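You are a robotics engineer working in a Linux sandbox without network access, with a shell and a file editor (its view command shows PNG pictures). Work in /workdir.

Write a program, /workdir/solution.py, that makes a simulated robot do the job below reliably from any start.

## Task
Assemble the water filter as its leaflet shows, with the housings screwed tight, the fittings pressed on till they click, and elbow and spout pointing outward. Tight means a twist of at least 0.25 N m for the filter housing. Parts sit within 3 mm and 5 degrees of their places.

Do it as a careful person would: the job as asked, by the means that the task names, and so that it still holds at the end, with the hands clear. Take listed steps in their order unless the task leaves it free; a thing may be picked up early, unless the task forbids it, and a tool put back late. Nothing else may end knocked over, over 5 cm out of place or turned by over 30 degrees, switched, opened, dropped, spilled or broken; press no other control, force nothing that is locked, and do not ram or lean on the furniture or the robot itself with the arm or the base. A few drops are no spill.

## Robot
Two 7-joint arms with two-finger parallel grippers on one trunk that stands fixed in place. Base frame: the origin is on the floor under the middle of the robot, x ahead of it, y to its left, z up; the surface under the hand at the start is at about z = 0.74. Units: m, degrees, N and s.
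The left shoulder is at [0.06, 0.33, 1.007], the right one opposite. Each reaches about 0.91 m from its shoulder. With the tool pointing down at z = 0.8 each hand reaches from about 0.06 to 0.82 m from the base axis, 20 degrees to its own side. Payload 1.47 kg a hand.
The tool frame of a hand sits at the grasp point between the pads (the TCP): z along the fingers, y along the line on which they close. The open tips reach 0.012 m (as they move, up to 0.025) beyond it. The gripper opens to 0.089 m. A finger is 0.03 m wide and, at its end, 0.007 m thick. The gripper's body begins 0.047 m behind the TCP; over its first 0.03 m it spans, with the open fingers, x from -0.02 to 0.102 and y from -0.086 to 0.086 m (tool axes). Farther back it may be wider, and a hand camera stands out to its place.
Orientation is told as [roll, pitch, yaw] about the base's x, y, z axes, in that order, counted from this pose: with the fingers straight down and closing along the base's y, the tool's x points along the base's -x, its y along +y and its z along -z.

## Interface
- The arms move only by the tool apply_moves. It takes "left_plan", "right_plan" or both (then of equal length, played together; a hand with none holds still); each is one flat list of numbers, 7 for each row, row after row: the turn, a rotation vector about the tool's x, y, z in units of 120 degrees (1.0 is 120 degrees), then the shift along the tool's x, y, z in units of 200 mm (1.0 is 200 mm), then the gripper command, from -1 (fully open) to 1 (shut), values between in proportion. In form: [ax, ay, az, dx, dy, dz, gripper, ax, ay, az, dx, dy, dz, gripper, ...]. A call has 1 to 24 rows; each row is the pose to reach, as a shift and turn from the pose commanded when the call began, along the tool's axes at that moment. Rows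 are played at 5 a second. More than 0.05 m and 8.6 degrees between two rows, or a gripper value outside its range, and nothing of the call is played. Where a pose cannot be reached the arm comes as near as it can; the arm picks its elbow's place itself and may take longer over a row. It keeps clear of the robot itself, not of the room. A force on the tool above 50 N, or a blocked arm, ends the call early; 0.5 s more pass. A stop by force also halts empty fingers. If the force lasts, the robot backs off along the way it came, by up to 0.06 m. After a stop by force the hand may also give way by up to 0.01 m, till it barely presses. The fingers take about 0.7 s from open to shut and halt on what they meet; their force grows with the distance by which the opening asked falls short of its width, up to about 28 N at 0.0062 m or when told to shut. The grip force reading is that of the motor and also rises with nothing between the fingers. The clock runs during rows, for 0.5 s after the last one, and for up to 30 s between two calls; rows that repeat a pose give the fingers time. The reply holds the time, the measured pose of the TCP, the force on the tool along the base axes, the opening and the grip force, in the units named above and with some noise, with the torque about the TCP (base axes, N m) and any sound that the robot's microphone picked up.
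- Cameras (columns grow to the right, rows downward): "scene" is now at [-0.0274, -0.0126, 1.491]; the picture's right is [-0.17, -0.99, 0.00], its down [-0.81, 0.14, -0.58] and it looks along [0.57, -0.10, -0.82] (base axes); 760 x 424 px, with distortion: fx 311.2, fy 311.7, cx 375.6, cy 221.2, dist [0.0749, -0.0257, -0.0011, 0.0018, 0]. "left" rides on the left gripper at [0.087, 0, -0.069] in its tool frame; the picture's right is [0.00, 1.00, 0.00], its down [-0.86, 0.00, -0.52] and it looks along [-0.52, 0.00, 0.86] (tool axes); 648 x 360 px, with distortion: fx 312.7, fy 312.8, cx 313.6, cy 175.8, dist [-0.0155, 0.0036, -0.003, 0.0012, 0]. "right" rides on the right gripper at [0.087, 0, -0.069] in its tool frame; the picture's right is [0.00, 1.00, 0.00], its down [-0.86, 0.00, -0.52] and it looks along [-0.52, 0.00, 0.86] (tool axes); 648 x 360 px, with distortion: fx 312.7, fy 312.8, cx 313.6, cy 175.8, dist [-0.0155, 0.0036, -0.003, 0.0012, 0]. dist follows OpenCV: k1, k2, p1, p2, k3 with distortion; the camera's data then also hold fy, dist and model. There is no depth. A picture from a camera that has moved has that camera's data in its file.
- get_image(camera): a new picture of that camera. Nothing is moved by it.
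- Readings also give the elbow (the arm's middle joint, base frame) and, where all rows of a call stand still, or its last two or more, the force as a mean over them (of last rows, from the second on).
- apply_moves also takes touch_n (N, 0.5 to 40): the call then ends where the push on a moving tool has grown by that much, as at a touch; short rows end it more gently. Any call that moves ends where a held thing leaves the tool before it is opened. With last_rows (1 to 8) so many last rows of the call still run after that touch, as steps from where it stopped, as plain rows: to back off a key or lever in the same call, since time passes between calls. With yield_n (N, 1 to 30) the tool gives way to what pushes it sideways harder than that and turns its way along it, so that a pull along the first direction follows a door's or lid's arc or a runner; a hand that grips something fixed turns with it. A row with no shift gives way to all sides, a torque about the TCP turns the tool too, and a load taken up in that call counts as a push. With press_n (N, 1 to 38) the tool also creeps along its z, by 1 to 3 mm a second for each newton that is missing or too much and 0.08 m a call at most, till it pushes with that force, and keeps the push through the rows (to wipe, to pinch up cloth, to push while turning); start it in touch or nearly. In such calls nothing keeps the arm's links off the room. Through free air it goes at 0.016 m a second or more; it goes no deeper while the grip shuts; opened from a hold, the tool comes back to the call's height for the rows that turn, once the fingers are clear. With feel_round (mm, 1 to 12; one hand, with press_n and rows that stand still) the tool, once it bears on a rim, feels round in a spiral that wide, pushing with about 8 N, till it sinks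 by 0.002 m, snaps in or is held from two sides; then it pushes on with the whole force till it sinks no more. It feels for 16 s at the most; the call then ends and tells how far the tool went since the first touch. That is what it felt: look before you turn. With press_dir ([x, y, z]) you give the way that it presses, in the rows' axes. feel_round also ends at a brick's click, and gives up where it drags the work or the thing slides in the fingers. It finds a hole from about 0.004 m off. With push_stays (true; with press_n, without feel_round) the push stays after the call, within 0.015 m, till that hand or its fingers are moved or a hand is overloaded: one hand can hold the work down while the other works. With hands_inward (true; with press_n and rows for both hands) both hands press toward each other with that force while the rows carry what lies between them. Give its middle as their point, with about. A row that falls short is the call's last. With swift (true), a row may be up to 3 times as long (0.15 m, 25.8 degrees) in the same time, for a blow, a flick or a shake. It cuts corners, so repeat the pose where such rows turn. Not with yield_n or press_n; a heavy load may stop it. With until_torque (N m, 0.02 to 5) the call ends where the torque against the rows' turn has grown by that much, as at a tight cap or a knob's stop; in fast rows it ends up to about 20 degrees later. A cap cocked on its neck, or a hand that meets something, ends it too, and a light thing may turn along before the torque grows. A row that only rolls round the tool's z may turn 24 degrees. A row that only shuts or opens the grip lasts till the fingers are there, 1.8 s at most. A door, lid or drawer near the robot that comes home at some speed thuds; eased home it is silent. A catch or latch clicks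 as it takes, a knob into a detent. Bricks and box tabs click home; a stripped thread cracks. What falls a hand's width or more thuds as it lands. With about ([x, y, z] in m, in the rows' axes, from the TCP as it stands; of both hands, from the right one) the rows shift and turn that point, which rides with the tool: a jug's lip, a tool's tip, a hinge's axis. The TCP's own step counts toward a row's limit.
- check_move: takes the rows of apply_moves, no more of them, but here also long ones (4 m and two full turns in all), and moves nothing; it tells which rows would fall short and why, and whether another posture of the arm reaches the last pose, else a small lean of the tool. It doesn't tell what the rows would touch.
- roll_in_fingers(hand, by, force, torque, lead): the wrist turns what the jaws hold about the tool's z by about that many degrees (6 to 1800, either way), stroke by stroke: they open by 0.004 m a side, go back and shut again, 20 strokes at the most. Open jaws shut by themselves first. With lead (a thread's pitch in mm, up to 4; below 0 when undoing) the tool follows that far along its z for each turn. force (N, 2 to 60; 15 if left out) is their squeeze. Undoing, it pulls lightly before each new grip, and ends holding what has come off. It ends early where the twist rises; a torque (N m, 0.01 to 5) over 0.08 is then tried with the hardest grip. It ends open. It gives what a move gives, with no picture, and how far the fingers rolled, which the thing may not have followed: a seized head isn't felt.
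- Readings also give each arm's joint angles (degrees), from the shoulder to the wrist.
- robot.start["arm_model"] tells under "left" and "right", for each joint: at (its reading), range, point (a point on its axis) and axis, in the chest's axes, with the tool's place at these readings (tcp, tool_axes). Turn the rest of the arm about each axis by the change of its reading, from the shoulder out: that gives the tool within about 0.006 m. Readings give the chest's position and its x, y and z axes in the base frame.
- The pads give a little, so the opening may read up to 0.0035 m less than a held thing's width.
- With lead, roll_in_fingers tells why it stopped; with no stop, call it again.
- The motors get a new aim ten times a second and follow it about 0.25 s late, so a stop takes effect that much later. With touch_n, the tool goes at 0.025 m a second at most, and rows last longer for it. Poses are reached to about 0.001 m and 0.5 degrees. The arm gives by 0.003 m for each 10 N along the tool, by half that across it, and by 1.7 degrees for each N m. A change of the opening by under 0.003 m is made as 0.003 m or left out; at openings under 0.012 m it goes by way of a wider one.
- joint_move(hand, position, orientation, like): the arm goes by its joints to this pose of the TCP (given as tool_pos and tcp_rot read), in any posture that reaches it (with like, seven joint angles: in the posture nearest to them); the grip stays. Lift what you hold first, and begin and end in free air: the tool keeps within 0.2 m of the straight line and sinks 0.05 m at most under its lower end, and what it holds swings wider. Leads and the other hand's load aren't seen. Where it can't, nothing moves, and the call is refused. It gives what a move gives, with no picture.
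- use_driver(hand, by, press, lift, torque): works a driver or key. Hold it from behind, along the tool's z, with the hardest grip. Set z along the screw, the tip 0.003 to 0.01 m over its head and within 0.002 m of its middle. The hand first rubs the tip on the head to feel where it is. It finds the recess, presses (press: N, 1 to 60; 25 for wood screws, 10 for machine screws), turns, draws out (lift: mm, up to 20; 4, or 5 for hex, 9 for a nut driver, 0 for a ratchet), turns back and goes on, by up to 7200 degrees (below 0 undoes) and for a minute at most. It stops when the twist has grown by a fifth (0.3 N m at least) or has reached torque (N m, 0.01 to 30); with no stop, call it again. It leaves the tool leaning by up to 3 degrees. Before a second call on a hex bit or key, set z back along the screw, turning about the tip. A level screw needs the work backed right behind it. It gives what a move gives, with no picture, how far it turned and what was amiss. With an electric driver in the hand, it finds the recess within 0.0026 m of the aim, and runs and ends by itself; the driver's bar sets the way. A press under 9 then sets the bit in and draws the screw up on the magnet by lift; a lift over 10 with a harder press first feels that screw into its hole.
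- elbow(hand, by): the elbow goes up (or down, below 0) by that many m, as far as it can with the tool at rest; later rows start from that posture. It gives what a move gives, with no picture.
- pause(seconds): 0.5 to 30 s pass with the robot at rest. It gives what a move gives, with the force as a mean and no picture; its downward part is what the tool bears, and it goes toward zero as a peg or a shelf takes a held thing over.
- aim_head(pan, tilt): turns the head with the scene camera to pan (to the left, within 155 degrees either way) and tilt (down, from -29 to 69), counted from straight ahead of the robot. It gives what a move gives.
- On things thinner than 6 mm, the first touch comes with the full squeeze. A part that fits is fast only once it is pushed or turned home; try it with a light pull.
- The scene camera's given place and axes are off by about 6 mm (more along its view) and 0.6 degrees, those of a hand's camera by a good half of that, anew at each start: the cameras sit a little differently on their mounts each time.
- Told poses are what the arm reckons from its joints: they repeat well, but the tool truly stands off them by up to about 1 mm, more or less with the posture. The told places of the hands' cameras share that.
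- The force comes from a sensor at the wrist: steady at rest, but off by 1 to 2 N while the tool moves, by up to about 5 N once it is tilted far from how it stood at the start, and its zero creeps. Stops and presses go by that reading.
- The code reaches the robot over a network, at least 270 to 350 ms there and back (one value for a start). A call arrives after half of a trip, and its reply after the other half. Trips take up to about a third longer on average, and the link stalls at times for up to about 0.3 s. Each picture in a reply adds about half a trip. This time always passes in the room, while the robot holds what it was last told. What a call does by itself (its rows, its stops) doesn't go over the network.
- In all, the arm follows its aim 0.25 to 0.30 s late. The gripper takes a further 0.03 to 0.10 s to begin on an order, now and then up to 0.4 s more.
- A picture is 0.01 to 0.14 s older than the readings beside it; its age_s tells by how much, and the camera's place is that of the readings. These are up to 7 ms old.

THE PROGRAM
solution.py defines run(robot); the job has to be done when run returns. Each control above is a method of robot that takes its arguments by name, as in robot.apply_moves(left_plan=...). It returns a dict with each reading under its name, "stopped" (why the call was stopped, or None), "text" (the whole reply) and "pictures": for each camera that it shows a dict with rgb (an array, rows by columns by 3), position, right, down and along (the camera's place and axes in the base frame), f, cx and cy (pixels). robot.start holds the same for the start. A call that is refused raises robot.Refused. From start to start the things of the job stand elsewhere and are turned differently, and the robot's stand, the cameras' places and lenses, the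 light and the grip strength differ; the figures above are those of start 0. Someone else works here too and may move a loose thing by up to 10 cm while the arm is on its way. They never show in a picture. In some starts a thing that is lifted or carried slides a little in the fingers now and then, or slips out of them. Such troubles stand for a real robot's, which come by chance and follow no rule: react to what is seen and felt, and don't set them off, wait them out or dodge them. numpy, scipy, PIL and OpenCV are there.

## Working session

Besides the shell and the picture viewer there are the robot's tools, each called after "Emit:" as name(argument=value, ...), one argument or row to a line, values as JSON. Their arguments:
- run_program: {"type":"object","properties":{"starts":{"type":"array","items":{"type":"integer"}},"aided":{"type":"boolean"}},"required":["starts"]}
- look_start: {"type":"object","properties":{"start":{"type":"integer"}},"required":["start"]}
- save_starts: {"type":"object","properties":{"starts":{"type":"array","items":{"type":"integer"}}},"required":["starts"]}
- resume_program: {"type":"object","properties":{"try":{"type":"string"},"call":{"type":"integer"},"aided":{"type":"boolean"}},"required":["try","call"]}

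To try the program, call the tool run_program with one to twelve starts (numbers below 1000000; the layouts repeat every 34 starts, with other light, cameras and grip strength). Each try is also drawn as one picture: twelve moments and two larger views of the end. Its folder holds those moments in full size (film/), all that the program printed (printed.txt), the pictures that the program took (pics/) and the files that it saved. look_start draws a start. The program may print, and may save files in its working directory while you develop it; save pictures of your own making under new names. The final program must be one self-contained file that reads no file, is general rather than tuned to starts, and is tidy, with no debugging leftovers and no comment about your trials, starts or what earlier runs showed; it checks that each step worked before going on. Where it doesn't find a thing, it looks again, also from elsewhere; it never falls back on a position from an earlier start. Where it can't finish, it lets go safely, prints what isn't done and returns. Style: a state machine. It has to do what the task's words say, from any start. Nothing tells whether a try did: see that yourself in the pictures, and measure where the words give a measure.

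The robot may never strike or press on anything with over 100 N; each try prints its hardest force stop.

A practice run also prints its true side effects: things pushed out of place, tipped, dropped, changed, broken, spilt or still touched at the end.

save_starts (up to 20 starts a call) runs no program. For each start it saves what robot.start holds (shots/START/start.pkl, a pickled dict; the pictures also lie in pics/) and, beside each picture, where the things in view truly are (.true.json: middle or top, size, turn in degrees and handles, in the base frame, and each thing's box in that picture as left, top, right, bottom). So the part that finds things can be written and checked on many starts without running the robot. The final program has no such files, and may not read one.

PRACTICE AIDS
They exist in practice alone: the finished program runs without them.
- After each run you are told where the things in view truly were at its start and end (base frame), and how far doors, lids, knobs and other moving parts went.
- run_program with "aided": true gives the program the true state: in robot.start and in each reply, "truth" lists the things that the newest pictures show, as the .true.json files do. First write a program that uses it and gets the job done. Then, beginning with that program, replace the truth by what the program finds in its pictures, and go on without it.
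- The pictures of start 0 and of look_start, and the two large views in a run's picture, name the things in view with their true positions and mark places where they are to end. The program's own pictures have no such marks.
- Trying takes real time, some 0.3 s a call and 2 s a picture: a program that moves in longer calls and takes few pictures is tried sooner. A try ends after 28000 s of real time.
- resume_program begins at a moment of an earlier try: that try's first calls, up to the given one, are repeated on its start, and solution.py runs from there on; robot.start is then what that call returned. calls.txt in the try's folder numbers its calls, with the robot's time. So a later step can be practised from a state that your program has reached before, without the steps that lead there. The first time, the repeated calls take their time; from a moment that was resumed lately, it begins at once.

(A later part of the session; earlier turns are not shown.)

```bash
cd /workdir; cat src/65_planner.py src/70_arm.py
```

```text
# --------------------------------------------------------------------------------------------
# Planning for one arm
# --------------------------------------------------------------------------------------------

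LIFT, LET_GO, SHUT, NARROW, MOST_LEAN, ELBOW_BULGE = 45.0, 9.0, 2.0, 16.0, 80.0, 115.0
TRUNK = Body("trunk", np.eye(4), [slab(240, 480, 0, 1080, "black"), slab(200, 200, 1080, 1600, "black")])
MARGINS = {"base": 0.7, "ring board": 0.3, "spout board": 0.3, "leaflet": 10, "spout": 4, "trunk": 10}

Goals = namedtuple("Goals", "poses costs height by_sight")  # poses for a part; from how high and how it is lowered
Move = namedtuple("Move", "cost tool joints")
Plan = namedtuple("Plan", "cost grasp pick place")
Strokes = namedtuple("Strokes", "cost tool joints angle")
NO_MOVE = Move(np.inf, None, None)


def backed(tools, distance):
    return tools @ shift(z=-distance)


def lean_cost(tools):
    return (angle_between(tools[..., :3, 2], -Z) / 40) ** 2


def slant_of(grasp):
    """Grasps of one slant differ only in where along the part and how deep they take hold."""
    return grasp.width, *np.round(grasp.tool[:3, :3], 1).flat


def blindness(kind, grasp, upside_down):
    """The cost of a grasp with which the hand's camera has not the place under the held part in
    its picture, or does not see the foot of a tall part from the side."""
    body, camera = Body(kind, np.eye(4)), grasp.tool @ CAMERA_IN_TOOL
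    if upside_down:
        camera = turned_about(camera, turn(X, 180), body.middle)
    _, down, along = point_of(inverse(camera), -25 * Z)
    eye, foot = camera[:3, 3], body.skin[body.skin[:, 2] < 25]
    hidden = body.half[2] > 30 and (angle_between(eye, Z) < 17 or np.mean(body.hides(eye, foot)) > 0.85)
    return 5 * hidden + 3 * (abs(down) > 0.52 * along)


class Planner:
    """Rates and chooses moves of one arm while the other one is parked."""

    def __init__(self, scene, arm):
        self.chain, self.joints, self.table = arm.chain, arm.joints, scene.table
        self.bodies, self.mounted = [TRUNK, *scene.obstacles()], scene.mounted
        self.other = arm.other.chain.bulk(arm.other.parked)[0]

    def gaps(self, spheres, far=20.0, ignore=()):
        """For each row of balls, its gap to each obstacle beyond that obstacle's margin."""
        gaps = [(spheres[..., 2] - spheres[..., 3]).min(1) - TABLE - 0.3,
                (spheres[..., 1] - spheres[..., 3]).min(1) - self.table[0, 1]]
        if len(spheres) == 0:
            return np.zeros((0, 2))
        low, high = (spheres[..., :3] - spheres[..., 3:]).min((0, 1)), (spheres[..., :3] + spheres[..., 3:]).max((0, 1))
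        for body in self.bodies:
            margin, extent = MARGINS.get(body.kind, 2.0), np.abs(body.pose[:3, :3]) @ body.half
            if body not in ignore and (np.abs(body.centre - (low + high) / 2) < (high - low) / 2 + extent + far + margin).all():
                gaps.append(body.ball_gaps(spheres, far + margin).min(1) - margin)
        return np.minimum(np.transpose(gaps), far)

    def link_gaps(self, joints, far=20.0, ignore=()):
        """The least gap of the arm's links and hand from the room and from the other arm."""
        own = self.chain.bulk(joints)
        apart = (norm(own[:, :, None, :3] - self.other[:, :3]) - own[:, :, None, 3] - self.other[:, 3]).min((1, 2))
        from_wall = own[:, 3:7, 1].min(1) - ELBOW_BULGE - self.table[0, 1]
        return np.min([self.gaps(own[:, 4:-3], far + 10, ignore).min(1), apart, from_wall], 0) - 10

    def rate(self, stations, ignore=()):
        """The cost of each of many moves, and the joint angles at which it begins.  A move is a
        list of stations, each with stacks of tool poses and of openings; the first two and the
        last are its farthest.  The costs tell of strained joints and of narrow gaps, and are
        infinite where a move cannot be made."""
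        first, cost = self.chain.solve(stations[0][0])
        postures, crowding = [first], np.zeros(len(cost))
        for tools, _ in stations[1:]:
            live, joints = np.flatnonzero(np.isfinite(cost)), postures[-1].copy()
            if len(live):
                joints[live], miss = self.chain.descend(tools[live], joints[live], 5)
                cost[live] = np.maximum(cost[live], self.chain.strain(joints[live], miss))
                postures.append(joints)
        for tools, openings in stations[::-1]:
            live = np.flatnonzero(np.isfinite(cost + crowding))
            if len(live):
                hands = np.array([hand_balls(opening) for opening in np.broadcast_to(openings, len(cost))[live]])
                gaps = self.gaps(placed_balls(tools[live], hands), 12, ignore)
                crowding[live] = np.maximum(crowding[live], np.where(gaps.min(1) > 0, np.sum((1 - gaps / 12) ** 4, 1) * 2, np.inf))
        live = np.flatnonzero(np.isfinite(cost + crowding))
        if len(live):
            gaps = np.min([np.minimum(self.link_gaps(joints[live]), 20) for joints in postures[:2] + postures[2:][-1:]], 0)
            cost[live] += np.where(gaps > 0, 3 * (1 - gaps / 20) ** 2, np.inf)
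        return cost + crowding, first

    def travel_cost(self, joints, start):
        return np.abs(joints - start).max(-1) / 400

    def lift_for(self, body):
        """How far a part has to rise to be clear of the seated parts that stand in it."""
        inside = [other for other in self.mounted if body.gap(other.centre[None])[0] < 0]
        return max([LIFT, *(other.centre[2] + other.half[2] + 12 - body.bottom for other in inside)])

    def rate_picks(self, body, tools, widths, openings, lift=LIFT):
        cost, joints = self.rate([(backed(tools, HOVER), openings), (raised(tools, lift), widths), (raised(tools, lift / 2), widths),
                                  (backed(tools, 35), openings), (backed(tools, 15), openings), (tools, widths), (tools, openings)], [body])
        return cost + self.travel_cost(joints, self.joints), joints

    def rate_rests(self, body, poses, slants):
        """How hard it would be to take a part from each of some resting poses.  Grasps of the given
        slants are tried first, at their costs, then those that come most nearly from its top."""
        def liking(grasp):
            return grasp.cost + slants.get(slant_of(grasp), 12 + 3 * lean_cost(grasp.tool))

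        cost, grasps = np.full(len(poses), np.inf), sorted(grasps_of(body.kind), key=liking)
        for facing in np.unique(np.round(poses[:, 2, :3], 1), axis=0):
            alike, usable = np.flatnonzero(norm(poses[:, 2, :3] - facing) < 0.1), {}
            for grasp in grasps:
                tool = poses[alike[0]] @ grasp.tool
                if tool[2, 2] < -0.45 and abs(tool[2, 1]) < 0.1 and slant_of(grasp) not in usable:
                    hand = placed_balls(tool, hand_balls(grasp.width))
                    if (hand[:, 2] - hand[:, 3]).min() > moved(poses[alike[0]], body.skin)[:, 2].min() + 0.5:
                        usable[slant_of(grasp)] = grasp
                if len(usable) == 4:
                    break
            for grasp in usable.values():
                tools = poses[alike] @ grasp.tool
                effort = self.rate_picks(body, tools, grasp.width, grasp.opening)[0] + lean_cost(tools)
                cost[alike] = np.minimum(cost[alike], effort + liking(grasp))
        return cost

    def best_place(self, body, grasp, goals, start):
        """The best way to lower a held part to one of some goals, let go and draw back."""
        tools = goals.poses @ grasp.tool
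        upright = angle_between(tools[:, :3, 2], -Z) < MOST_LEAN
        if not upright.any():
            return NO_MOVE
        tools, extra = tools[upright], np.broadcast_to(goals.costs, len(upright))[upright]
        if goals.by_sight:
            extra = extra + blindness(body.kind, grasp, goals.poses[upright][0, 2, 2] < 0)
        lowering = [(raised(tools, goals.height * share), grasp.width) for share in (1, 0.66, 0.33, 0)]
        leaving = [(backed(tools, distance), grasp.width + LET_GO) for distance in (HOVER, 30, 12, 0)]
        cost, joints = self.rate([station for pair in zip(lowering, leaving) for station in pair], [body])
        cost = cost + extra + lean_cost(tools) + self.travel_cost(joints, start)
        return Move(cost.min(), tools[cost.argmin()], joints[cost.argmin()])

    def rate_slants(self, body, goals):
        """The slants of grasp with which a part can be set at one of some goals, and their costs."""
        costs, tries = {}, Counter()
        for grasp in sorted(grasps_of(body.kind), key=lambda grasp: grasp.cost):
            slant = slant_of(grasp)
            if slant not in costs and tries[slant] < 3:
                tries[slant] += 1
                cost = self.best_place(body, grasp, goals, self.joints).cost
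                costs.update({slant: cost} if np.isfinite(cost) else {})
        return costs

    def best_plan(self, body, goals, barred, spoiled, limit):
        """The best grasp with which a part can be picked up and set at one of some goals, if it
        costs less than a limit.  Tool poses like the barred ones, and spoiled slants, cost more."""
        grasps, best = grasps_of(body.kind), Plan(limit, None, None, None)
        pose, spins = body.pose, np.eye(4)[None]
        if body.kind not in SIDED:
            spins = turn(Z, azimuth_of(pose[2]) + np.arange(0, 360, 15))
        local, slants = np.array([grasp.tool for grasp in grasps]), [slant_of(grasp) for grasp in grasps]
        tools = (pose @ spins)[None] @ local[:, None]
        leans = np.degrees(np.arccos(np.clip(-(local[:, :3, 2] @ goals.poses[:, 2, :3].T).min(1, initial=1), -1, 1)))
        hope = np.array([[grasp.cost + 1.5 * spoiled[slant]] for grasp, slant in zip(grasps, slants)])
        hope = hope + lean_cost(tools) + (tools[..., 2, 1] / 0.3) ** 2
        bound = hope + np.where(leans < MOST_LEAN, (leans / 40) ** 2, np.inf)[:, None]
        bound[(tools[..., 2, 2] > -0.4) | (np.abs(tools[..., 2, 1]) > 0.75)] = np.inf
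        for tool in barred:
            bound += 3 * ((norm(tools[..., :3, 3] - tool[:3, 3]) < 12) & (np.sum(tools[..., :3, :3] * tool[:3, :3], (-1, -2)) > 2.8))
        places, tries = {}, Counter()
        while bound.min() + 0.7 < best.cost:
            batch = np.argsort(bound, None)[:min(200, np.isfinite(bound).sum())]
            numbers, sides = np.unravel_index(batch, bound.shape)
            widths, openings = np.array([grasps[number][1:3] for number in numbers]).T
            costs, joints = self.rate_picks(body, tools[numbers, sides], widths, openings, self.lift_for(body))
            hopes, bound[numbers, sides] = costs + bound[numbers, sides], np.inf
            for i in np.argsort(hopes):
                number, pick = numbers[i], Move(costs[i], tools[numbers[i], sides[i]], joints[i])
                key = grasps[number].tool.tobytes()
                if hopes[i] + 0.2 < best.cost and key not in places and tries[slants[number]] < 8:
                    places[key] = self.best_place(body, grasps[number], goals, pick.joints)
                    tries[slants[number]] += 1
                total = hopes[i] - (leans[number] / 40) ** 2 + places.get(key, NO_MOVE).cost
                if total < best.cost:
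                    best = Plan(total, grasps[number], pick, places[key])
            bound[[tries[slant] == 8 for slant in slants]] = np.inf
        return best if best.grasp else None

    def best_strokes(self, housing):
        """The grasp on a housing's band that allows the longest, easiest turns."""
        best, headings = Strokes(np.inf, None, None, 0), -np.arange(0, 540, 7.5)
        for lean in (0, 12, -12, 24, -24, 36, -36):
            if abs(lean) / 8 + 1 > best.cost:
                break
            tools = housing.pose @ shift(z=105.5) @ turn(Z, headings) @ turn(Y, lean) @ TOOL_DOWN @ shift(z=14 - tip_depth(56))
            cost, joints = self.rate([(tools, 68), (raised(tools, -THREAD_DEPTH), 68), (raised(tools, -THREAD_DEPTH), 56)], [housing])
            entry, _ = self.rate([(backed(tools, distance), 68) for distance in (40, 20, 0)], [housing])
            smooth = (np.abs(np.diff(joints, axis=0)).max(1) < 20) & (np.abs(joints[1:, 6]) < 140) & (np.abs(joints[:-1, 6]) < 140)
            for first, steps in itertools.product(range(48), (4, 6, 8, 12, 16, 20, 24)):
                total = abs(lean) / 8 + 24 / steps + cost[first:first + steps + 1].max() + 0.2 * entry[first]
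                if smooth[first:first + steps].all() and total < best.cost:
                    best = Strokes(total, tools[first], joints[first], 7.5 * steps)
        return best

    def rate_shifts(self, body, shifts):
        """How good it would be to push a part along each of some vectors: not into other things or
        toward the table's edge, but to where it has room and is within easy reach."""
        points = moved(body.pose, body.skin)
        points = balls(points[points[:, 2] > body.bottom + 3], 0)
        gaps = [self.gaps(placed_balls(frame(origin=shifts * share), points), 30, [body])[:, 1:].min(1) for share in (0, 0.3, 0.6, 1)]
        ends = body.centre + shifts
        far, brink = norm((ends - self.chain.shoulder)[:, :2]) - 650, self.table[0, 0] + 100 - ends[:, 0]
        jam = np.maximum(np.minimum(gaps[0], 0) - np.min(gaps, 0), 0)
        return jam + (30 - gaps[-1]) / 6 + np.maximum(far, 0) / 12 + np.maximum(brink, 0) / 8

    def best_shove(self, body, seed):
        """The best of many random ways to push a part aside with the tips of the shut fingers."""
        rng, count = np.random.default_rng(seed), 4000
        length = 35 + np.clip(norm((body.centre - self.chain.shoulder)[:2]) - 700, 0, 45)
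        ways, numbers = circle(24), rng.integers(24, size=count)
        tools = turn(Z, rng.uniform(0, 360, count)) @ turn(Y, rng.uniform(-60, 60, count)) @ TOOL_DOWN
        tips = moved(tools, grid((-15, 15), [0], [tip_depth(SHUT)]))
        contacts = rng.choice(moved(body.pose, body.skin), count)
        places = contacts - 3 * Z - tips[np.arange(count), tips[..., 2].argmin(1)]
        starts = frame(origin=places - ways[numbers] * rng.uniform(10, 40, (count, 1))) @ tools
        ends = frame(origin=places + ways[numbers] * length) @ tools
        sweep = [(starts + (ends - starts) * share, SHUT) for share in np.linspace(0, 1, 7)]
        cost, joints = self.rate([(backed(starts, distance), SHUT) for distance in (HOVER, 40, 25, 12, 0)])
        live = np.flatnonzero(np.isfinite(cost))
        cost[live] += self.rate([(backed(ends[live], distance), SHUT) for distance in (HOVER, 25)]
                                + [(poses[live], SHUT) for poses, _ in sweep], [body])[0]
        aside = np.abs(np.cross(contacts - body.centre, ways[numbers])[:, 2]) / body.reach
        high = np.maximum(contacts[:, 2] - min(body.centre[2], body.bottom + 15), 0) / (body.centre[2] - body.bottom)
        cost += self.rate_shifts(body, ways * length)[numbers] + lean_cost(tools) + 3 * (aside + high)
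        best = cost.argmin()
        return Plan(cost[best], Grasp(inverse(body.pose) @ starts[best], SHUT, SHUT, 0),
                    Move(0, starts[best], joints[best]), Move(0, ends[best], None))

    def best_view(self, target, distance, earlier):
        """The best place from which to look at a point, away from the eyes of earlier views."""
        poses = grid(np.arange(0, 360, 15), (12, 24, 36, 48))
        tools = looking_at(target, distance, *poses.T)
        cost, joints = self.rate([(tools, FULL_OPENING), (raised(tools, -30), FULL_OPENING)])
        eyes = point_of(tools, CAMERA_IN_TOOL[:3, 3])
        for body in self.bodies:
            cost = cost + 2 * body.hides(target + 12 * Z, eyes) * (body.gap((target + 12 * Z)[None]) > 0)
        for eye in earlier:
            cost = cost + 6 * np.maximum(0, 1 - angle_between(eyes - target, eye - target) / 45)
        cost = cost + 3 * self.travel_cost(joints, self.joints) + lean_cost(tools)
        return Move(cost.min(), tools[cost.argmin()], joints[cost.argmin()])

    def clearance(self, joints, spheres, far, loaded):
        """The room around the arm and around some balls in its tool frame, for a stack of postures.
        A load is kept over the table.  The robot itself keeps the links off its trunk."""
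        tools = self.chain.forward(joints)[0]
        gaps = np.minimum(self.gaps(placed_balls(tools, spheres), far).min(1), self.link_gaps(joints, far, [TRUNK]))
        return np.minimum(gaps, tools[:, 0, 3] - self.table[0, 0] - far) if loaded else gaps

    def way_stations(self, goal):
        """Postures by which a way may go: above and behind the straight line, and around its ends."""
        shares, inward, up = grid((0, 0.5, 1), (0, 70, 170), (25, 60, 110, 180, 270)).T[..., None]
        seeds = self.joints + shares * (goal - self.joints)
        steps = unit((self.chain.shoulder - self.chain.forward(seeds)[0][:, :3, 3]) * (1, 1, 0)) * inward + Z * up
        seeds = np.vstack([seeds, np.repeat([self.joints, goal], 8, 0)])
        tools = frame(origin=np.vstack([steps, np.tile(45 * circle(8) + 15 * Z, (2, 1))])) @ self.chain.forward(seeds)[0]
        joints, miss = self.chain.descend(tools, seeds)
        return joints[(miss < 1) & ((joints > self.chain.limits[:, 0] + 3) & (joints < self.chain.limits[:, 1] - 3)).all(1)]

    def route(self, goal, spheres, room, loaded):
        """Postures through which the arm can go to a goal in straight lines of its joints, with
        this much room except near the ends."""
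        def has_room(joints, places):
            away = norm(places[:, None] - ends)
            leaving = end_gaps - 1.5 + 0.2 * np.maximum(away - 25, 0) - np.clip(away / 10, 0, 0.3 * np.maximum(end_gaps, 0))
            return self.clearance(joints, spheres, room, loaded) > np.minimum(leaving.min(1), room - 0.1)

        def passable(a, b):
            joints = np.linspace(nodes[a], nodes[b], 4 + int(np.abs(nodes[a] - nodes[b]).max() / 4))
            way = self.chain.forward(joints)[0][:, :3, 3]
            aside = norm(way - np.linspace(way[0], way[-1], len(way)))
            return aside.max() < 160 and way[:, 2].min() > min(way[[0, -1], 2]) - 35 and has_room(joints, way).all()

        nodes = np.vstack([self.joints, goal, self.way_stations(goal)])
        places = self.chain.forward(nodes)[0][:, :3, 3]
        ends, end_gaps = places[:2], self.clearance(nodes[:2], spheres, room, loaded)
        lengths = 150 + norm(places[:, None] - places) + np.abs(nodes[:, None] - nodes).max(2)
        queue, left = [(0.0, 0.0, [0])], {0, 1, *np.flatnonzero(has_room(nodes, places))}
        while queue:
            _, so_far, path = heapq.heappop(queue)
            if path[-1] in left and (len(path) == 1 or passable(*path[-2:])):
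                if path[-1] == 1:
                    return nodes[path[1:]]
                left.remove(path[-1])
                for node in left:
                    length = so_far + lengths[path[-1], node]
                    heapq.heappush(queue, (length + lengths[node, 1] * (node != 1), length, path + [node]))
        return None

    def stretches(self, goal, spheres, loaded):
        """The roomiest route to a goal, or None, as the last posture of each of its stretches and
        whether that stretch is narrow."""
        routes = (self.route(goal, spheres, room, loaded) for room in (35, 20, 8, 1))
        route, found = next((route for route in routes if route is not None), None), []
        if route is None:
            return None
        for start, end in itertools.pairwise([self.joints, *route]):
            way = np.linspace(start, end, 4 + int(np.abs(end - start).max() / 2))
            narrow = self.clearance(way, spheres, NARROW, False) < NARROW - 0.1
            narrow = ndimage.binary_closing(np.pad(narrow[:-1] | narrow[1:], 3), iterations=3)[3:-3]
            found += [(way[i + 1], narrow[i]) for i in range(len(narrow)) if i + 1 == len(narrow) or narrow[i] != narrow[i + 1]]
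        return found


# --------------------------------------------------------------------------------------------
# Driving the robot
# --------------------------------------------------------------------------------------------

class Mishap(Exception):
    """Something did not go as planned."""


def difference(a, b):
    """The distance and the angle between two poses."""
    return norm(a[:3, 3] - b[:3, 3]), norm(rotation_vector(a @ inverse(b)))


def within(a, b, distance, angle):
    return np.all(np.less(difference(a, b), (distance, angle)))


class Arm:
    """One arm with its gripper and its camera, and their latest readings."""

    def __init__(self, robot, side):
        self.robot, self.side, self.sign, self.other = robot, side, 1 if side == "left" else -1, None
        self.chain, self.camera = Chain(robot.start, side), Camera(robot.start["pictures"][side])
        self.parked = self.posture(shift(270, self.sign * 370, 1130) @ turn(Z, -self.sign * 70) @ TOOL_DOWN)
        self.opening, self.clicked = FULL_OPENING, False
        self.read(robot.start)

    def posture(self, tool):
        return self.chain.solve(tool[None])[0][0]

    def read(self, reply):
        def reading(name):
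            return np.array(reply.get(f"{self.side}_{name}", reply[f"{self.side}_contact_force"]), float)

        rotation = Rotation.from_euler("xyz", reading("tcp_rot"), degrees=True).as_matrix()
        self.pose = frame(rotation, 1000 * reading("tool_pos")) @ TOOL_DOWN
        self.joints, self.width = reading("joint angles"), 1000 * float(reading("grip_width"))
        self.force, self.torque = reading("mean force"), reading("wrist_torque")
        self.stopped = reply.get("stopped")
        self.clicked |= any(line.startswith("heard") and ("snap" in line or "click" in line)
                            for line in reply.get("text", "").splitlines())

    def call(self, control, **arguments):
        """Runs a control of the robot.  A stop that was not asked for is a mishap."""
        self.read(getattr(self.robot, control)(**arguments))
        if self.stopped and any(sign in self.stopped for sign in ("left the tool", "blocked", "its limit")):
            raise Mishap(self.stopped.split(": ")[-1].split(";")[0])

    def rest(self, seconds=0.5):
        self.call("pause", seconds=seconds)

    def look(self):
        self.rest()
        view = View(self.camera, self.robot.get_image(camera=self.side)["pictures"][self.side], self.width)
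        if self.camera.wood is not None:
            view.weigh_colours()
        return view

    def follow(self, poses, **options):
        """Plays rows through some tool poses.  False if it was stopped on the way."""
        origin = self.pose
        for first in range(0, len(poses), 24):
            steps = inverse(origin) @ np.array(poses[first:first + 24])
            grip = np.full(len(steps), np.clip(1 - 2 * self.opening / FULL_OPENING, -1, 1))
            rows = np.c_[rotation_vector(steps) / 120, steps[:, :3, 3] / 200, grip]
            self.call("apply_moves", **{f"{self.side}_plan": rows.ravel().tolist()}, **options)
            if self.stopped:
                return False
            origin = origin @ steps[-1]
        return True

    def move(self, goal):
        count = int(1 + np.max(np.divide(difference(goal, self.pose), (15, 5))))
        self.follow(blend(self.pose, goal, np.arange(1, count + 1) / count))

    def feel(self, goal, force, pace=5.0):
        """Goes straight to a pose and slows down before it.  False if it met something first."""
        length = max(difference(goal, self.pose)[0], 0.1)
        left = np.r_[np.arange(0, 8, 1.6), np.arange(8, length, pace)]
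        return self.follow(blend(self.pose, goal, 1 - left[left < length][::-1] / length), touch_n=force)

    def push_down(self, force, rows, **options):
        self.follow([self.pose] * rows, press_n=force, press_dir=(-self.pose[2, :3]).tolist(), **options)

    def unload(self, idle_force):
        """Gives way until the hand bears no more than it does in free air."""
        for _ in range(3):
            if norm(self.force - idle_force) > 4:
                self.follow([frame(origin=0.3 * (self.force - idle_force)) @ self.pose] * 2)

    def twist_about(self, point):
        """The torque on the hand about the vertical through a point, in N m."""
        return self.torque[2] + np.cross(self.pose[:3, 3] - point, self.force)[2] / 1000

    def set_opening(self, opening):
        if opening != self.opening:
            self.opening = opening
            self.follow([self.pose])

    def way_to(self, joints):
        """The tool poses on the straight line of the joints to a posture."""
        return self.chain.forward(np.linspace(self.joints, joints, 2 + int(np.abs(joints - self.joints).max() / 2)))[0][1:]

    def swing_to(self, joints):
        way = self.way_to(joints)
        orientation = Rotation.from_matrix((way[-1] @ TOOL_DOWN)[:3, :3]).as_euler("xyz", degrees=True)
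        try:
            self.call("joint_move", hand=self.side, position=(way[-1, :3, 3] / 1000).tolist(),
                      orientation=orientation.tolist(), like=joints.tolist())
        except self.robot.Refused:
            self.follow(way)
```

```bash
cd /workdir; cat src/68_tasks.py src/60_grasps.py; cat dev/kk.py dev/lg.py
```

```text
# --------------------------------------------------------------------------------------------
# Choosing which arm moves which part, and where to
# --------------------------------------------------------------------------------------------

@dataclass
class Task:
    """A part to be moved: to the seat of a step or, with no step, to a free spot."""
    arm: "Arm"
    body: Body
    step: Step
    plan: Plan

    def __post_init__(self):
        self.mounts = self.step in STEPS
        self.slack = self.step.slack if self.step else rest_slack(self.body.kind)
        self.stops = self.step.stops if self.step else (LIFT + self.slack,)
        self.goal = raised(self.plan.place.tool, -self.slack) @ inverse(self.plan.grasp.tool)


def span(arm, *points):
    """How far out an arm has to reach for the farthest of some points."""
    return np.max([norm((point - arm.chain.shoulder)[..., :2]) for point in points], 0)


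class Foreman:
    """Finds the next task for a step.  `barred` holds tool poses at which a grasp went wrong, and
    `spoiled` counts the slants of grasp with which a part then did not go into its seat."""

    def __init__(self, scene, arms):
        self.scene, self.arms, self.barred = scene, arms, []
        self.spoiled, self.detours, self.tampings, self.shoves = Counter(), Counter(), Counter(), Counter()

    def seat(self, step):
        return self.scene.base.pose @ step.seat

    def nearest_arm(self, point):
        return min(self.arms, key=lambda arm: span(arm, point))

    def handicaps(self, body, poses, arm, step):
        """How much harder than from the best of some resting poses it is for an arm to take a part
        from each, on to the seat of a step if there is one."""
        planner = Planner(self.scene, arm)
        effort = np.minimum(planner.rate_rests(body, poses, planner.rate_slants(body, self.seat_goals(step)) if step else {}), 30)
        return np.sqrt(1 + effort - effort.min(initial=30)) - 1

    def seat_goals(self, step):
        poses, costs = raised(self.seat(step), step.slack) @ seat_spins(step), 0.0
        if step is ONTO_STUD:
            costs = self.handicaps(self.scene.all_of("spout")[0], poses, self.nearest_arm(poses[0, :3, 3]), STEPS[-1])
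        return Goals(poses, costs, step.stops[0] - step.slack, True)

    def spot_goals(self, body, stance, arm, step):
        """Poses of a part in a stance at free spots where an arm can set it down, and from which it
        can best be taken again, on to the seat of a step if there is one."""
        placer = self.nearest_arm(self.seat(step)[:3, 3]) if step else arm
        poses, room = self.scene.free_places(body, stance)
        cost = np.where(room > 25, (np.maximum(80 - room, 0) / 25) ** 2, np.inf)
        cost += (np.maximum(self.scene.table[0, 0] + 110 - poses[..., 0, 3], 0) / 40) ** 2
        cost[(norm(poses[..., :2, 3] - body.centre[:2]) < 100) & (step is None)] = np.inf
        for one in (arm, placer):
            cost += (np.maximum(np.abs(span(one, poses[..., :3, 3]) - 490) - 90, 0) / 60) ** 2
        goals = []
        for column, costs in zip(poses.swapaxes(0, 1), cost.T):
            for _ in range(5):
                if np.isfinite(costs.min()):
                    goals.append(column[costs.argmin()])
                    costs[norm(column[:, :3, 3] - goals[-1][:3, 3]) < 80] = np.inf
        goals = np.reshape(goals, (-1, 4, 4))
        return Goals(raised(goals, rest_slack(body.kind)), self.handicaps(body, goals, placer, step), LIFT, False)

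    def is_covered(self, body):
        """Whether lifting a part would push another one."""
        points = moved(raised(body.pose, np.array([0, 6, 15, 30])), body.skin)
        gaps = [other.gap(points).min(1) for other in self.scene.loose() if other is not body]
        return any(gap[1:].min() < min(-2.5, gap[0] - 1) for gap in gaps)

    def blockers(self, step):
        """The loose parts that lie in the way into the seat of a step."""
        points = moved(raised(self.seat(step), np.arange(0, step.stops[0], 7)), SKINS[step.kind])
        return [other for other in self.scene.loose() if other.gap(points).min() < 0.5]

    def direct(self, step, bodies, limit=np.inf):
        """The easiest way to take one of some parts straight to the seat of a step."""
        seat, goals, best = self.seat(step)[:3, 3], self.seat_goals(step), None
        for body, arm in sorted(itertools.product(bodies, self.arms), key=lambda pair: span(pair[1], pair[0].centre, seat)):
            if span(arm, body.centre, seat) > 900 or best and limit < 4:
                break
            plan = Planner(self.scene, arm).best_plan(body, goals, self.barred, self.spoiled, limit)
            if plan:
                best, limit = Task(arm, body, step, plan), plan.cost - 0.3
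        return best

    def set_aside(self, body, step):
        """Ways to set a part down: a fallen spout on its stud, or any part at a free spot in each of its stances."""
        if step and step.kind == "spout" and tilt(body.pose) > 10 and (task := self.direct(ONTO_STUD, [body])):
            yield task
        for stance in stances(body):
            for arm in sorted(self.arms, key=lambda arm: span(arm, body.centre)):
                plan = span(arm, body.centre) < 950 and Planner(self.scene, arm).best_plan(
                    body, self.spot_goals(body, stance, arm, step), self.barred, Counter(), np.inf)
                if plan:
                    yield Task(arm, body, None, plan)
                    break

    def detour(self, step, bodies, limit):
        """A way to set a part down so that it is then easier to take to its seat.  With no limit
        to the cost, a way that only brings it into a handier pose will do."""
        handier = None
        for body in bodies:
            for task in self.set_aside(body, step):
                before, body.pose = body.pose, task.goal
                onward = self.direct(step, [body], limit - 3 - task.plan.cost / 4)
                body.pose = before
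                if onward:
                    return task
                if limit == np.inf and self.detours[body] < 2 and not handier:
                    handier = task
        return handier

    def clearing(self, bodies):
        """A way to move the first of some parts that can be moved out of the way."""
        for body in bodies:
            if self.detours[body] < 3 and not self.is_covered(body):
                for task in self.set_aside(body, None):
                    return task
        return None

    def making_room(self, step, even_spout):
        """A way to move aside a loose part that lies near the seat of a step or near a part for it."""
        def distance(other):
            places = [body.centre for body in self.scene.loose() if body.kind == step.kind and body is not other]
            return other.gap(np.array([self.seat(step)[:3, 3], *places])).min()

        near = [other for other in self.scene.loose() if (even_spout or other.kind != "spout") and distance(other) < 130]
        return self.counted(step, self.clearing(sorted(near, key=distance))) if self.detours[step] < 8 else None

    def fetching(self, step):
        """A way to bring out a part, ahead of a step, that would be hard to get at behind the housings."""
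        near = [body for body in self.scene.loose() if body.kind != "spout" and self.scene.base.gap(body.centre) < 130]
        self.scene.ghosts = [Body("housing", self.seat(later)) for later in STEPS if later.kind == "housing"]
        hard = [body for body in near if not self.detours[body] and all(task.plan.cost > 11 for task in self.set_aside(body, None))]
        self.scene.ghosts = []
        return self.counted(step, self.clearing(hard)) if self.detours[step] < 3 else None

    def failures_at(self, body):
        """For each grasp that went wrong, whether it was near a part."""
        return [norm(tool[:3, 3] - body.centre) < body.reach + 35 for tool in self.barred]

    def forget_failures_at(self, body):
        self.barred = [tool for tool, near in zip(self.barred, self.failures_at(body)) if not near]

    def shoving(self, step, failures):
        """A way to push a part aside that is for a step or in its way, if its grasp has failed so often."""
        blockers = self.blockers(step)
        for body in [*blockers, *(body for body in self.scene.loose() if body.kind == step.kind and body not in blockers)]:
            for arm in sorted(self.arms, key=lambda arm: span(arm, body.centre)):
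                if sum(self.failures_at(body)) >= failures and self.shoves[body.kind] < 6 and span(arm, body.centre) < 1000:
                    plan = Planner(self.scene, arm).best_shove(body, self.shoves.total())
                    if np.isfinite(plan.cost):
                        self.shoves[body.kind] += 1
                        return Task(arm, body, None, plan)
        return None

    def counted(self, step, detour):
        if detour:
            self.detours.update([step, detour.body])
        return detour

    def task_for(self, step):
        """The task that takes a part to the seat of a step, or else one that helps toward it."""
        blockers = self.blockers(step)
        bodies = [body for body in blockers or self.scene.loose() if body.kind == step.kind]
        if len(blockers) > min(1, len(bodies)):
            return self.counted(step, self.clearing(blockers))
        free = sorted((body for body in bodies if not self.is_covered(body)), key=lambda body: self.scene.base.gap(body.centre))
        strays = [body for body in free if self.scene.base.gap(body.centre) < body.reach]
        task = strays and self.direct(step, strays) or self.direct(step, free)
        if task and (task.plan.cost < 8 or self.detours[step]) or self.detours[step] > 7:
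            return task
        return self.counted(step, self.detour(step, free, task.plan.cost if task else np.inf)) or task

    def task_with(self, arm, step, grasp, tries):
        """What to do with the held part after some tries: take it to the seat of a step, or set it
        down in a stance or, at last, just as it hangs."""
        def choices():
            seat = [(step, self.seat_goals(step))] if step and not self.blockers(step) else []
            yield from seat if tries < 2 else []
            yield from [(ONTO_STUD, self.seat_goals(ONTO_STUD))] if seat and tries < 4 and body.kind == "spout" else []
            for stance in stances(body):
                yield None, self.spot_goals(body, stance, arm, step)
            yield from seat if tries < 5 else []
            yield None, self.spot_goals(body, lowered(body, turn(Z, np.arange(0, 360, 30)) @ arm.pose @ inverse(grasp.tool)), arm, None)

        body, planner = self.scene.held, Planner(self.scene, arm)
        for chosen, goals in choices():
            place = planner.best_place(body, grasp, goals, arm.joints)
            if np.isfinite(place.cost):
                return Task(arm, body, chosen, Plan(place.cost, grasp, None, place))
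        return None

    def tamping(self, step):
        """A way to push down a ring that is caught on its collar, with a finger on either side."""
        seat, best = self.seat(step)[:3, 3], None
        for ring in self.blockers(step) if step.kind == "ring" and self.tampings[step] < 6 else []:
            if ring.kind == "ring" and norm((ring.centre - seat)[:2]) < 8:
                downhill = 30 * ring.pose[:3, 2] + ring.centre - seat
                for arm, lean, aside in itertools.product(self.arms, (0, 12, -12, 24, -24), (0, 20, -20, 40, -40)):
                    tool = turn(Y, lean) @ TOOL_DOWN @ shift(x=13 * np.sign(lean), z=-tip_depth(TAMP_OPENING))
                    grasp = Grasp(tool, TAMP_OPENING, TAMP_OPENING, 0)
                    poses = frame(origin=seat + 6.5 * Z) @ turn(Z, azimuth_of(downhill) + aside + np.array([90, 270]))
                    place = Planner(self.scene, arm).best_place(ring, grasp, Goals(poses, 0.0, LIFT, False), arm.joints)
                    cost = place.cost + abs(aside) / 20 + abs(lean) / 12
                    if cost < (best.plan.cost if best else np.inf):
                        best = Task(arm, ring, step, Plan(cost, grasp, None, place))
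        self.tampings[step] += best is not None
        return best


# --------------------------------------------------------------------------------------------
# Ways to hold each part, and the places where the parts belong
# --------------------------------------------------------------------------------------------

# A hold is a line on the part that comes between the pads.  `sides` are the turns of the tool, from
# pointing down the part's axis, at which the pads fit it.  A round part needs just one of them.
Hold = namedtuple("Hold", "start end width sides cost")
Grasp = namedtuple("Grasp", "tool width opening cost")  # the tool's pose in the frame of the part

HOVER = 60.0  # how far the hand stands back before and after a grasp
ROUND, FLANKS, FRONTS, ENDS = turn(Z, [0]), turn(Z, [0, 180]), turn(Z, [90, 270]), turn(X, [90, 270])
ALL_SIDES = turn(Z, np.arange(0, 360, 45))
CARTRIDGE_HOLDS = [Hold((0, 0, 0), (0, 0, 100), 37.6, ROUND, 0)]
HOLDS = {
    "sediment": CARTRIDGE_HOLDS, "carbon": CARTRIDGE_HOLDS, "resin": CARTRIDGE_HOLDS,
    "plug": [Hold((0, 0, 16.2), (0, 0, 30), 15.5, ROUND, 0), Hold((0, 0, 11), (0, 0, 17), 35.4, ROUND, 2)],
    "housing": [Hold((0, 0, 94), (0, 0, 116), 56, ROUND, 0), Hold((0, 0, 15), (0, 0, 93), 55.5, ROUND, 1)],
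    "gauge": [Hold((0, 0, 21), (0, 0, 34), 34, ROUND, 0)],
    "knob": [Hold((0, 0, 0), (0, 0, 24), 27.5, ROUND, 0)],
    "elbow": [Hold((0, 0, 0), (0, 0, 32), 20, FLANKS, 0), Hold((12, 0, 16), (12, 0, 30), 44, FRONTS, 0.5),
              Hold((-8, 0, 16), (8, 0, 16), 32, ENDS, 1)],
    "spout": [Hold((0, 0, 112), (6, 0, 156), 12, FLANKS, 0), Hold((0, 0, 72), (0, 0, 135), 12, ALL_SIDES, 1.5),
              Hold((0, 0, 32), (0, 0, 72), 12, FRONTS, 2.5), Hold((0, 0, 0), (0, 0, 30), 20, FRONTS, 3)],
}


@dataclass(eq=False)
class Step:
    """A part of the leaflet's stage, and its pose on the base.  The hand stops at some heights
    over that pose to look, and may let go where no more than `slack` is left to drop."""
    stage: int
    kind: str
    seat: np.ndarray
    stops: tuple
    slack: float = 0.0


STEPS = [
    *[Step(2, "ring", shift(*at, BASE_TOP), (46, 30), 21) for at in COLLARS],
    *[Step(3, kind, shift(*at, BASE_TOP), (50, 32)) for kind, at in zip(CARTRIDGES, COLLARS)],
    *[Step(4, "plug", shift(*at, BASE_TOP + 88), (36, 18), 4) for at in COLLARS],
    *[Step(5, "housing", shift(*at, BASE_TOP + 11), (125, 20)) for at in COLLARS],
    *[Step(6, kind, shift(*STUDS[kind], BASE_TOP), (38, 20)) for kind in ("gauge", "knob")],
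    Step(7, "elbow", shift(*STUDS["elbow"], BASE_TOP) @ turn(Z, 180), (38, 20)),
    Step(7, "spout", shift(*STUDS["spout"], BASE_TOP), (38, 20)),
]
# The spout cannot stand by itself.  To be taken from the top again, it is set loosely on its stud.
ONTO_STUD = Step(0, "spout", shift(*STUDS["spout"], BASE_TOP + 1.5), (38, 20))
FITTINGS = tuple(STUDS)
THREAD_DEPTH, THREAD_PITCH = 6.0, 2.0
END_FOR_END = shift(z=124) @ turn(X, 180)  # turns a housing over
TAMP_OPENING, TAMP_DRAG = 49, 6.0
RING_CAUGHT = [turn(Z, azimuth) @ shift(z=13.5) @ turn(X, lean) @ shift(z=-2.7) for azimuth in range(0, 360, 60) for lean in (13.5, 23)]


def ring_grasps():
    """The soft ring is taken by its wall, so that it stays round.  The hand may lean outward
    about the edge of the inner finger."""
    tool = shift(y=4.6, z=tip_depth(9)) @ TOOL_DOWN
    return [Grasp(shift(y=18.4, z=1) @ turn(X, -lean) @ tool @ turn(Z, roll), 9, opening, cost + lean / 16)
            for lean in (0, 8, 16) for roll in (0, 180) for opening, cost in ((18, 0), (15, 1))]


@functools.cache
def grasps_of(kind):
    """All grasps that put enough of a hold between the pads, leave the rest of the part free, and
    let the fingers be drawn clear of it."""
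    if kind == "ring":
        return ring_grasps()
    body, found = Body(kind, np.eye(4)), []
    points = np.vstack([skin(solid, 3) for solid in body.solids])
    for hold in HOLDS[kind]:
        length, tip = int(norm(np.subtract(hold.end, hold.start))), tip_depth(hold.width)
        line = np.linspace(hold.start, hold.end, length + 1)
        anchors = line[[length // 2]] if length < 25 else line[np.linspace(8, length - 8, 1 + length // 16).astype(int)]
        for anchor, side, lean, across, depth in itertools.product(anchors, hold.sides, range(-165, 181, 15),
                                                                   (0, -6, 6, -11, 11), (1.5, 4, 7, 11, 17)):
            tool = frame(origin=anchor) @ side @ turn(Y, lean) @ TOOL_DOWN @ shift(-across, 0, depth - tip)
            x, _, z = moved(inverse(tool), line).T
            contact = np.count_nonzero((np.abs(x) < 13.5) & (z < tip - 1.5) & (z > tip - 34))
            x, y, z = moved(inverse(tool), points).T
            fouled = np.any((np.abs(x) < 16.5) & ((z < tip + 1.5) & (np.abs(y) > hold.width / 2 + 0.6) | (z < 30 - HOVER)))
            if contact > 5 and not fouled and body.ball_gaps(placed_balls(tool, palm_balls(hold.width + 6)), 1).min() > 0:
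                cost = hold.cost + 14 / min(contact, 26) + abs(across) / 16 + 1.5 / depth
                found += [Grasp(tool, hold.width, hold.width + 20, cost), Grasp(tool, hold.width, hold.width + 10, cost + 1)]
    return found


def seat_spins(step):
    """The turns in which a part may go to its place.  A loose spout must not point at the housing."""
    if step is ONTO_STUD:
        return turn(Z, np.arange(-210, 61, 15))
    spins = turn(Z, np.zeros(1) if step.kind in SIDED else np.arange(0, 360, 15))
    if step.kind in CARTRIDGES:
        return np.concatenate([spins, spins @ shift(z=2 * Body(step.kind, np.eye(4)).middle[2]) @ turn(X, 180)])
    return spins


def lowered(body, poses):
    """Poses shifted so that the body's middle is over the origin and its lowest point at zero."""
    poses = frame(origin=-point_of(poses, body.middle)) @ poses
    return raised(poses, -moved(poses, body.skin)[..., 2].min(1))


def stances(body):
    """The ways in which a part can rest, the most upright first, each as a stack of lowered poses
    that differ in heading."""
    for lean in sorted({lean for lean in REST_TILTS.get(body.kind, (0, 90)) if lean <= 90}):
        poses = turn(Y, lean) @ turn(Z, (0,) if lean in (0, ARCH) else (90, 270) if body.kind in SIDED else (0, 180))
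        if lean == 0 and body.kind in CARTRIDGES:
            poses = np.concatenate([poses, turn(X, 180) @ poses])
        yield lowered(body, (turn(Z, np.arange(0, 360, 30))[:, None] @ poses).reshape(-1, 4, 4))


def rest_slack(kind):
    """How far over the table a part may be when the fingers that set it down touch first."""
    return 8.0 if kind == "ring" else 1.5


def load_balls(kind, in_hand):
    """A held part as balls in the frame of the tool."""
    return balls(moved(in_hand, np.vstack([skin(solid, 12) for solid in SHAPES[kind]])), 2)
exec(open('/workdir/dev/from_pics.py').read())
def late(s):
    job=pickle.load(open('/workdir/dev/job%d.pkl'%s,'rb')); S=job.scene; cam={a.side:a.camera for a in job.arms}
    def view(n,opening):
        f=glob.glob('/workdir/runs/040_start%d/pics/%03d_*.png'%(s,n))[0]; v=View(cam[f.split('_')[-1][:-4]],picture(f),opening); v.weigh_colours(); return v
    end={295:(472,-33,-0.6),296:(557,-104,-91),289:(609,42,0)}[s]
    S.move_base(shift(end[0],end[1],TABLE)@turn(Z,end[2])); home=S.all_of('spout')[0]
    S.bodies=[b for b in S.bodies if b.kind in FURNISHINGS]
    for st in STEPS[:15]:
        b=Body(st.kind,np.eye(4)); S.bodies.append(b); job.note_seated(st,b,6*(st.kind=='housing')); job.secured.add(b)
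    return job,S,view,home
def roll(p): return 'centre %s tilt %.0f hook dir %s'%(point_of(p,Body('spout',p).middle),tilt(p),np.round(p[:3,0],2).tolist())
# helpers to look into a run's dev.pkl
exec(open('/workdir/dev/load.py').read())
_w=open('/workdir/dev/wrap.py').read()
exec(_w[:_w.index('def _patch')])
class FakeRobot:
    class Refused(Exception): pass
    def __init__(s,start): s.start=start
def rundir(r): return sorted(glob.glob('/workdir/runs/*%s*'%r))[-1]
def getrun(r): return pickle.load(open(rundir(r)+'/dev.pkl','rb'))
def callmap(D):
    out=[];c=0
    for i,(n,kw,q) in enumerate(D['log']):
        if isinstance(q,dict) and n!='start': c+=1
        out.append(c)
    return out
def show(D,a,b,side=None):
    last="right"
    cm=callmap(D)
    for i,(n,kw,q) in enumerate(D['log']):
        if a<=cm[i]<=b:
            if not isinstance(q,dict): print(cm[i],n,'REFUSED',q); continue
            s=side or kw.get('hand') or kw.get('camera') or ('left' if 'left_plan' in kw else 'right' if 'right_plan' in kw else last); last=s
            if n=='get_image': print(cm[i],'image log',i); continue
            rows=np.reshape(kw[s+'_plan'],(-1,7)) if s+'_plan' in kw else None
            print(cm[i],n[:5],'%.0fs'%q['time_s'],s[0],'' if rows is None else '%dr d%s g%.2f'%(len(rows),rows[-1,3:6]*200,rows[-1,6]),{k:v for k,v in kw.items() if k in('touch_n','press_n','until_torque')} or '',np.array(q[s+'_tool_pos'])*1000,np.array(q[s+'_tcp_rot']),'F',np.array(q[s+'_contact_force']),'w%.1f gf%.0f'%(1000*q[s+'_grip_width'],q[s+'_grasp_force']),(q.get('stopped') or '')[-30:])
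def pic(D,i):
    p=list(D['log'][i][2]['pictures'].values())[0]; return cv2.imdecode(p['rgb'],1)
def picat(D,c):
    cm=callmap(D); return [i for i in range(len(cm)) if cm[i]>=c and D['log'][i][0]=='get_image'][0]
def job_at(D,k,views=False):
    return unsnap(D['snaps'][k][3],FakeRobot(D['log'][0][2]),D['log'] if views else None)
def view_at(D,job,i):
    side,p=list(D['log'][i][2]['pictures'].items())[0]; p=dict(p,rgb=cv2.imdecode(p['rgb'],1)); arm=[a for a in job.arms if a.side==side][0]
    q=D['log'][i-1][2]; v=View(arm.camera,p,1000*q[side+'_grip_width']); v.weigh_colours(); return v
```

```bash
cd /workdir; sed -n 262,378p src/50_sight.py; cat dev/ed.py; cat dev/drop3.py
```

```text
                step = variants[np.argmax(merit[some, columns].mean(1) - 0.002 * np.sum((values + variants) ** 2, 1))]
        target, trust = nearest_edges(strength, slope @ step)
        step += robust_step(slope, target - slope @ step, trust * min(1, weight / len(slope)), values + step)
        values = values + step
        body.pose, support = pose_at(values), np.mean(trust * (np.abs(slope @ step - target) < 0.9))
    return support


def colour_match(body, evidence):
    """How well the colours inside a body's outline suit it: the mean evidence, and its sum over
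    the views with the area counted in squares of the body's reach."""
    total, area = 0.0, 1e-3
    for item in evidence:
        drawn = drawing(item.view, body)
        scale = (item.view.camera.matrix[0, 0] * body.reach / norm(body.centre - item.view.eye)) ** 2
        for colour in {solid.colour for solid in body.solids}:
            total += item.of(colour)[drawn == PAINTS.index(colour)].sum() / scale
        area += np.count_nonzero(drawn[~item.blind]) / scale
    return total / area, total


def ground_under(points, bodies):
    """The height of the table, the boards or the base under each point."""
    sky = points.mean(0) + 1e6 * Z
    tops = [sky[2] - ray_entry(solid, body.pose, sky, unit(points - sky))
            for body in bodies if body.kind in FURNISHINGS[1:] for solid in body.solids]
    return np.max([np.full(len(points), TABLE), *tops], 0)


def stood_up(body, end, others):
    """The body exactly on end, with its axis up or down, or None if nothing is there to carry it."""
    pose = turned_about(body.pose, swing(body.pose[:3, 2], end * Z), point_of(body.pose, body.solids[0].pose[:3, 3]))
    points = moved(pose, body.skin)
    rises = np.round(ground_under(points, others) - points[:, 2], 1)
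    rises, votes = np.unique(rises[(np.abs(rises) < 16) & body.faces(-end)], return_counts=True)
    return body.at(raised(pose, rises[np.argmax(votes)]), FLAT) if len(rises) else None


def turned_over(body, axis=0):
    """A body's pose after half a turn about one of its axes through its middle."""
    return turned_about(body.pose, turn(body.pose[:3, axis], 180), body.centre)


def socket_vote(knob, view, others):
    """The knob's ends differ only in the dark socket.  Over 0 if the end that a view shows is as
    the knob's pose has it, under 0 if it is the other one."""
    eye = point_of(inverse(knob.pose), view.eye) - knob.middle
    end = np.sign(eye[2])
    points = moved(knob.pose, knob.middle + 12.5 * end * Z + np.vstack([2 * circle(8), 9 * circle(16)]))
    pixels = view.project(points)
    if not view.shows(pixels).all() or any(other.hides(view.eye, points).any() for other in (view.fingers, *others)):
        return 0.0
    blue = view.look_up(view.rgb[..., 2], pixels)
    darkness = np.clip(blue[:8].min() / (np.median(blue[8:]) + 1) - 0.7, -0.2, 0.2)
    return end * darkness * max(abs(unit(eye)[2]) - 0.25, 0) * (400 / norm(eye)) ** 2


def shows_plug(view, plug):
    """Whether a view through the top of a housing shows the tip of the plug, greener than its surroundings."""
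    green = -view.tints()[..., :2].mean(-1)
    tip, around = (view.look_up(green, view.project(moved(plug.pose, 30 * Z + radius * circle(16)))) for radius in (4, 20))
    return np.median(tip) - np.median(around) > 0.06


Sighting = namedtuple("Sighting", "merit match support body")


def sighting(body, evidence, others, spans=(5, 3, 2)):
    """Fits a body to the edges and tells how well it then agrees with the views."""
    spread = (6, 6, 6, 2, 2, 2) if body.kind in FURNISHINGS else np.repeat([3, np.clip(200 / body.reach, 4, 10)], 3)
    support = fit_edges(body, [item.view for item in evidence], others, body.freedom * spread, spans)
    if body.kind == "knob" and sum(socket_vote(body, item.view, others) for item in evidence) < -0.01:
        body.pose = turned_over(body)
    match, total = colour_match(body, evidence)
    sunk = max(0, TABLE - 1.5 - body.bottom) if body.kind not in FURNISHINGS else 0
    merit = (total / max(len(evidence), 1) + 0.3) * support ** 1.5 * (1 if body.freedom[2] else 1.15) / (1 + 0.15 * sunk)
    return Sighting(merit, match, support, body)


def best_sighting(shape, poses, evidence, others):
    """The best fit that starts from one of these poses, from the same turned over, rolled or on end."""
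    def best(bodies, count=1, spans=(5, 3, 2)):
        return sorted((sighting(body, evidence, others, spans) for body in bodies if body), key=lambda one: -one.merit)[:count]

    kind = shape.kind
    found = best([shape.at(pose) for pose in poses], 3, (10, 5, 3) if kind in FURNISHINGS else (5, 3))
    first = found[0].body
    again = [one.body for one in found]
    if kind in TWO_FACED:
        again.append(shape.at(turned_over(first, TWO_FACED[kind])))
    if kind == "spout":
        again += [first.at(first.pose @ roll, FREE) for roll in SPOUT_ROLLS]
    elif kind not in FURNISHINGS:
        again += [stood_up(first, end, others) for end in (1, -1) if end > 0 or kind not in TWO_ENDED]
    return best(again)[0]


def clearness(view, body, others):
    """How well a view shows the place of a body: 1 for a free view from 400 mm."""
    marks = body.centre + 0.5 * body.reach * np.array([X, -X, Y, -Y, Z])
    framed = view.shows(view.project(marks)) & ~view.fingers.hides(view.eye, marks)
    hidden = np.any([other.hides(view.eye, marks) for other in others] or [False], 0)
    return np.mean(framed * np.where(hidden, 0.3, 1)) * (400 / max(norm(body.centre - view.eye), 330)) ** 2


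def coverage(body, views, others):
    return sum(clearness(view, body, others) for view in views)


def best_views(evidence, body, others, count=5):
    worth = np.array([clearness(item.view, body, others) for item in evidence])
    return [evidence[number] for number in np.argsort(-worth)[:count] if worth[number] > 0.1]


def search_furnishing(body, evidence, table, known):
    """The likeliest sighting of one of the large things."""
    rng = np.random.default_rng(0)
def sub(path, old, new, count=1):
    path='/workdir/'+path if not path.startswith('/') else path
    s=open(path).read()
    assert s.count(old)>=1, (path, old[:60])
    assert count!=1 or s.count(old)==1, (path, old[:60], s.count(old))
    open(path,'w').write(s.replace(old,new))
def between(path,a,b,new):
    path='/workdir/'+path if not path.startswith('/') else path
    s=open(path).read(); i=s.index(a); j=s.index(b,i) if b else len(s)
    open(path,'w').write(s[:i]+new+s[j:])


# ======== practice only: parts are let fall on purpose, to try the recovery ========
CAP, REAL_CAP = 2600, 2400
_rng = np.random.default_rng(int(time.time() * 1000) % 2 ** 31)
DROPS = [STEPS[15], STEPS[15], STEPS[12]]; STEPS[12].stage = 8
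SKIPPED = {*STEPS[:9], STEPS[14]}
@_patch(Job, 'travel')
def _(old, job, arm, joints, opening=None):
    if DEV['snaps'][-1][0] != 'carry' or arm is not job.task.arm or job.task.step not in DROPS or not job.scene.held: return old(job, arm, joints, opening)
    if np.abs(arm.other.joints - arm.other.parked).max() > 25: old(job, arm.other, arm.other.parked)
    job.arm, job.way_out = arm, None
    st = Planner(job.scene, arm).stretches(joints, np.vstack([hand_balls(round(arm.width)), load_balls(job.scene.held.kind, job.in_hand)]), True)
    if st is None: return old(job, arm, joints, opening)
    DROPS.remove(job.task.step); nodes = [arm.joints] + [p for p, _ in st]
    way = np.vstack([np.linspace(a, b, 2 + int(np.abs(a - b).max() / 3))[1:] for a, b in zip(nodes, nodes[1:])])
    tools = arm.chain.forward(way)[0]; far = np.r_[0, np.cumsum(norm(np.diff(tools[:, :3, 3], axis=0)))]; k = int(np.searchsorted(far, _rng.uniform(0, far[-1])))
    if k: arm.follow(tools[:k])
    print('DROP', job.scene.held.kind, 'at', arm.pose[:3, 3]); w = arm.width; arm.opening = round(w + 14)
    try: arm.follow(tools[k:k + 3])
    except Mishap: pass
    arm.rest(1); arm.set_opening(0); raise Mishap('DROPPED ' + job.scene.held.kind)
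@_patch(Job, 'is_done')
def _(old, job, step): return step in SKIPPED or old(job, step)
@_patch(Job, 'open_steps')
def _(old, job):
    steps = sorted((step for step in STEPS if not job.is_done(step)), key=lambda step: step.stage)
    return [step for step in steps if step.stage == steps[0].stage]
@_patch(Job, 'straddle')
def _(old, job):
    job.secured.add(job.seated[next(filter(job.is_seated, job.open_steps()))]); return job.decide
@_patch(Job, 'give_up')
def _(old, job):
    nxt = old(job)
    if job.scene.held or job.mishaps >= MOST_MISHAPS or 'base' in job.scene.missing(): return nxt
    steps = job.open_steps(); note = 'FAIL %s missing %s snap %d' % ([s.kind for s in steps], job.scene.missing(), len(DEV['snaps']) - 1); print(note); DEV['notes'].append(note); SKIPPED.update(steps); job.rounds.clear()
    for kind in job.scene.missing(): STOCK[kind] = (len(job.scene.all_of(kind)), STOCK[kind][1])
    return job.decide
for _n in ('straddle', 'give_up'): getattr(Job, _n).__name__ = _n
SEATS['filter housing'] = [(x, 32, 849) for x in (-87, 0, 87)]
```

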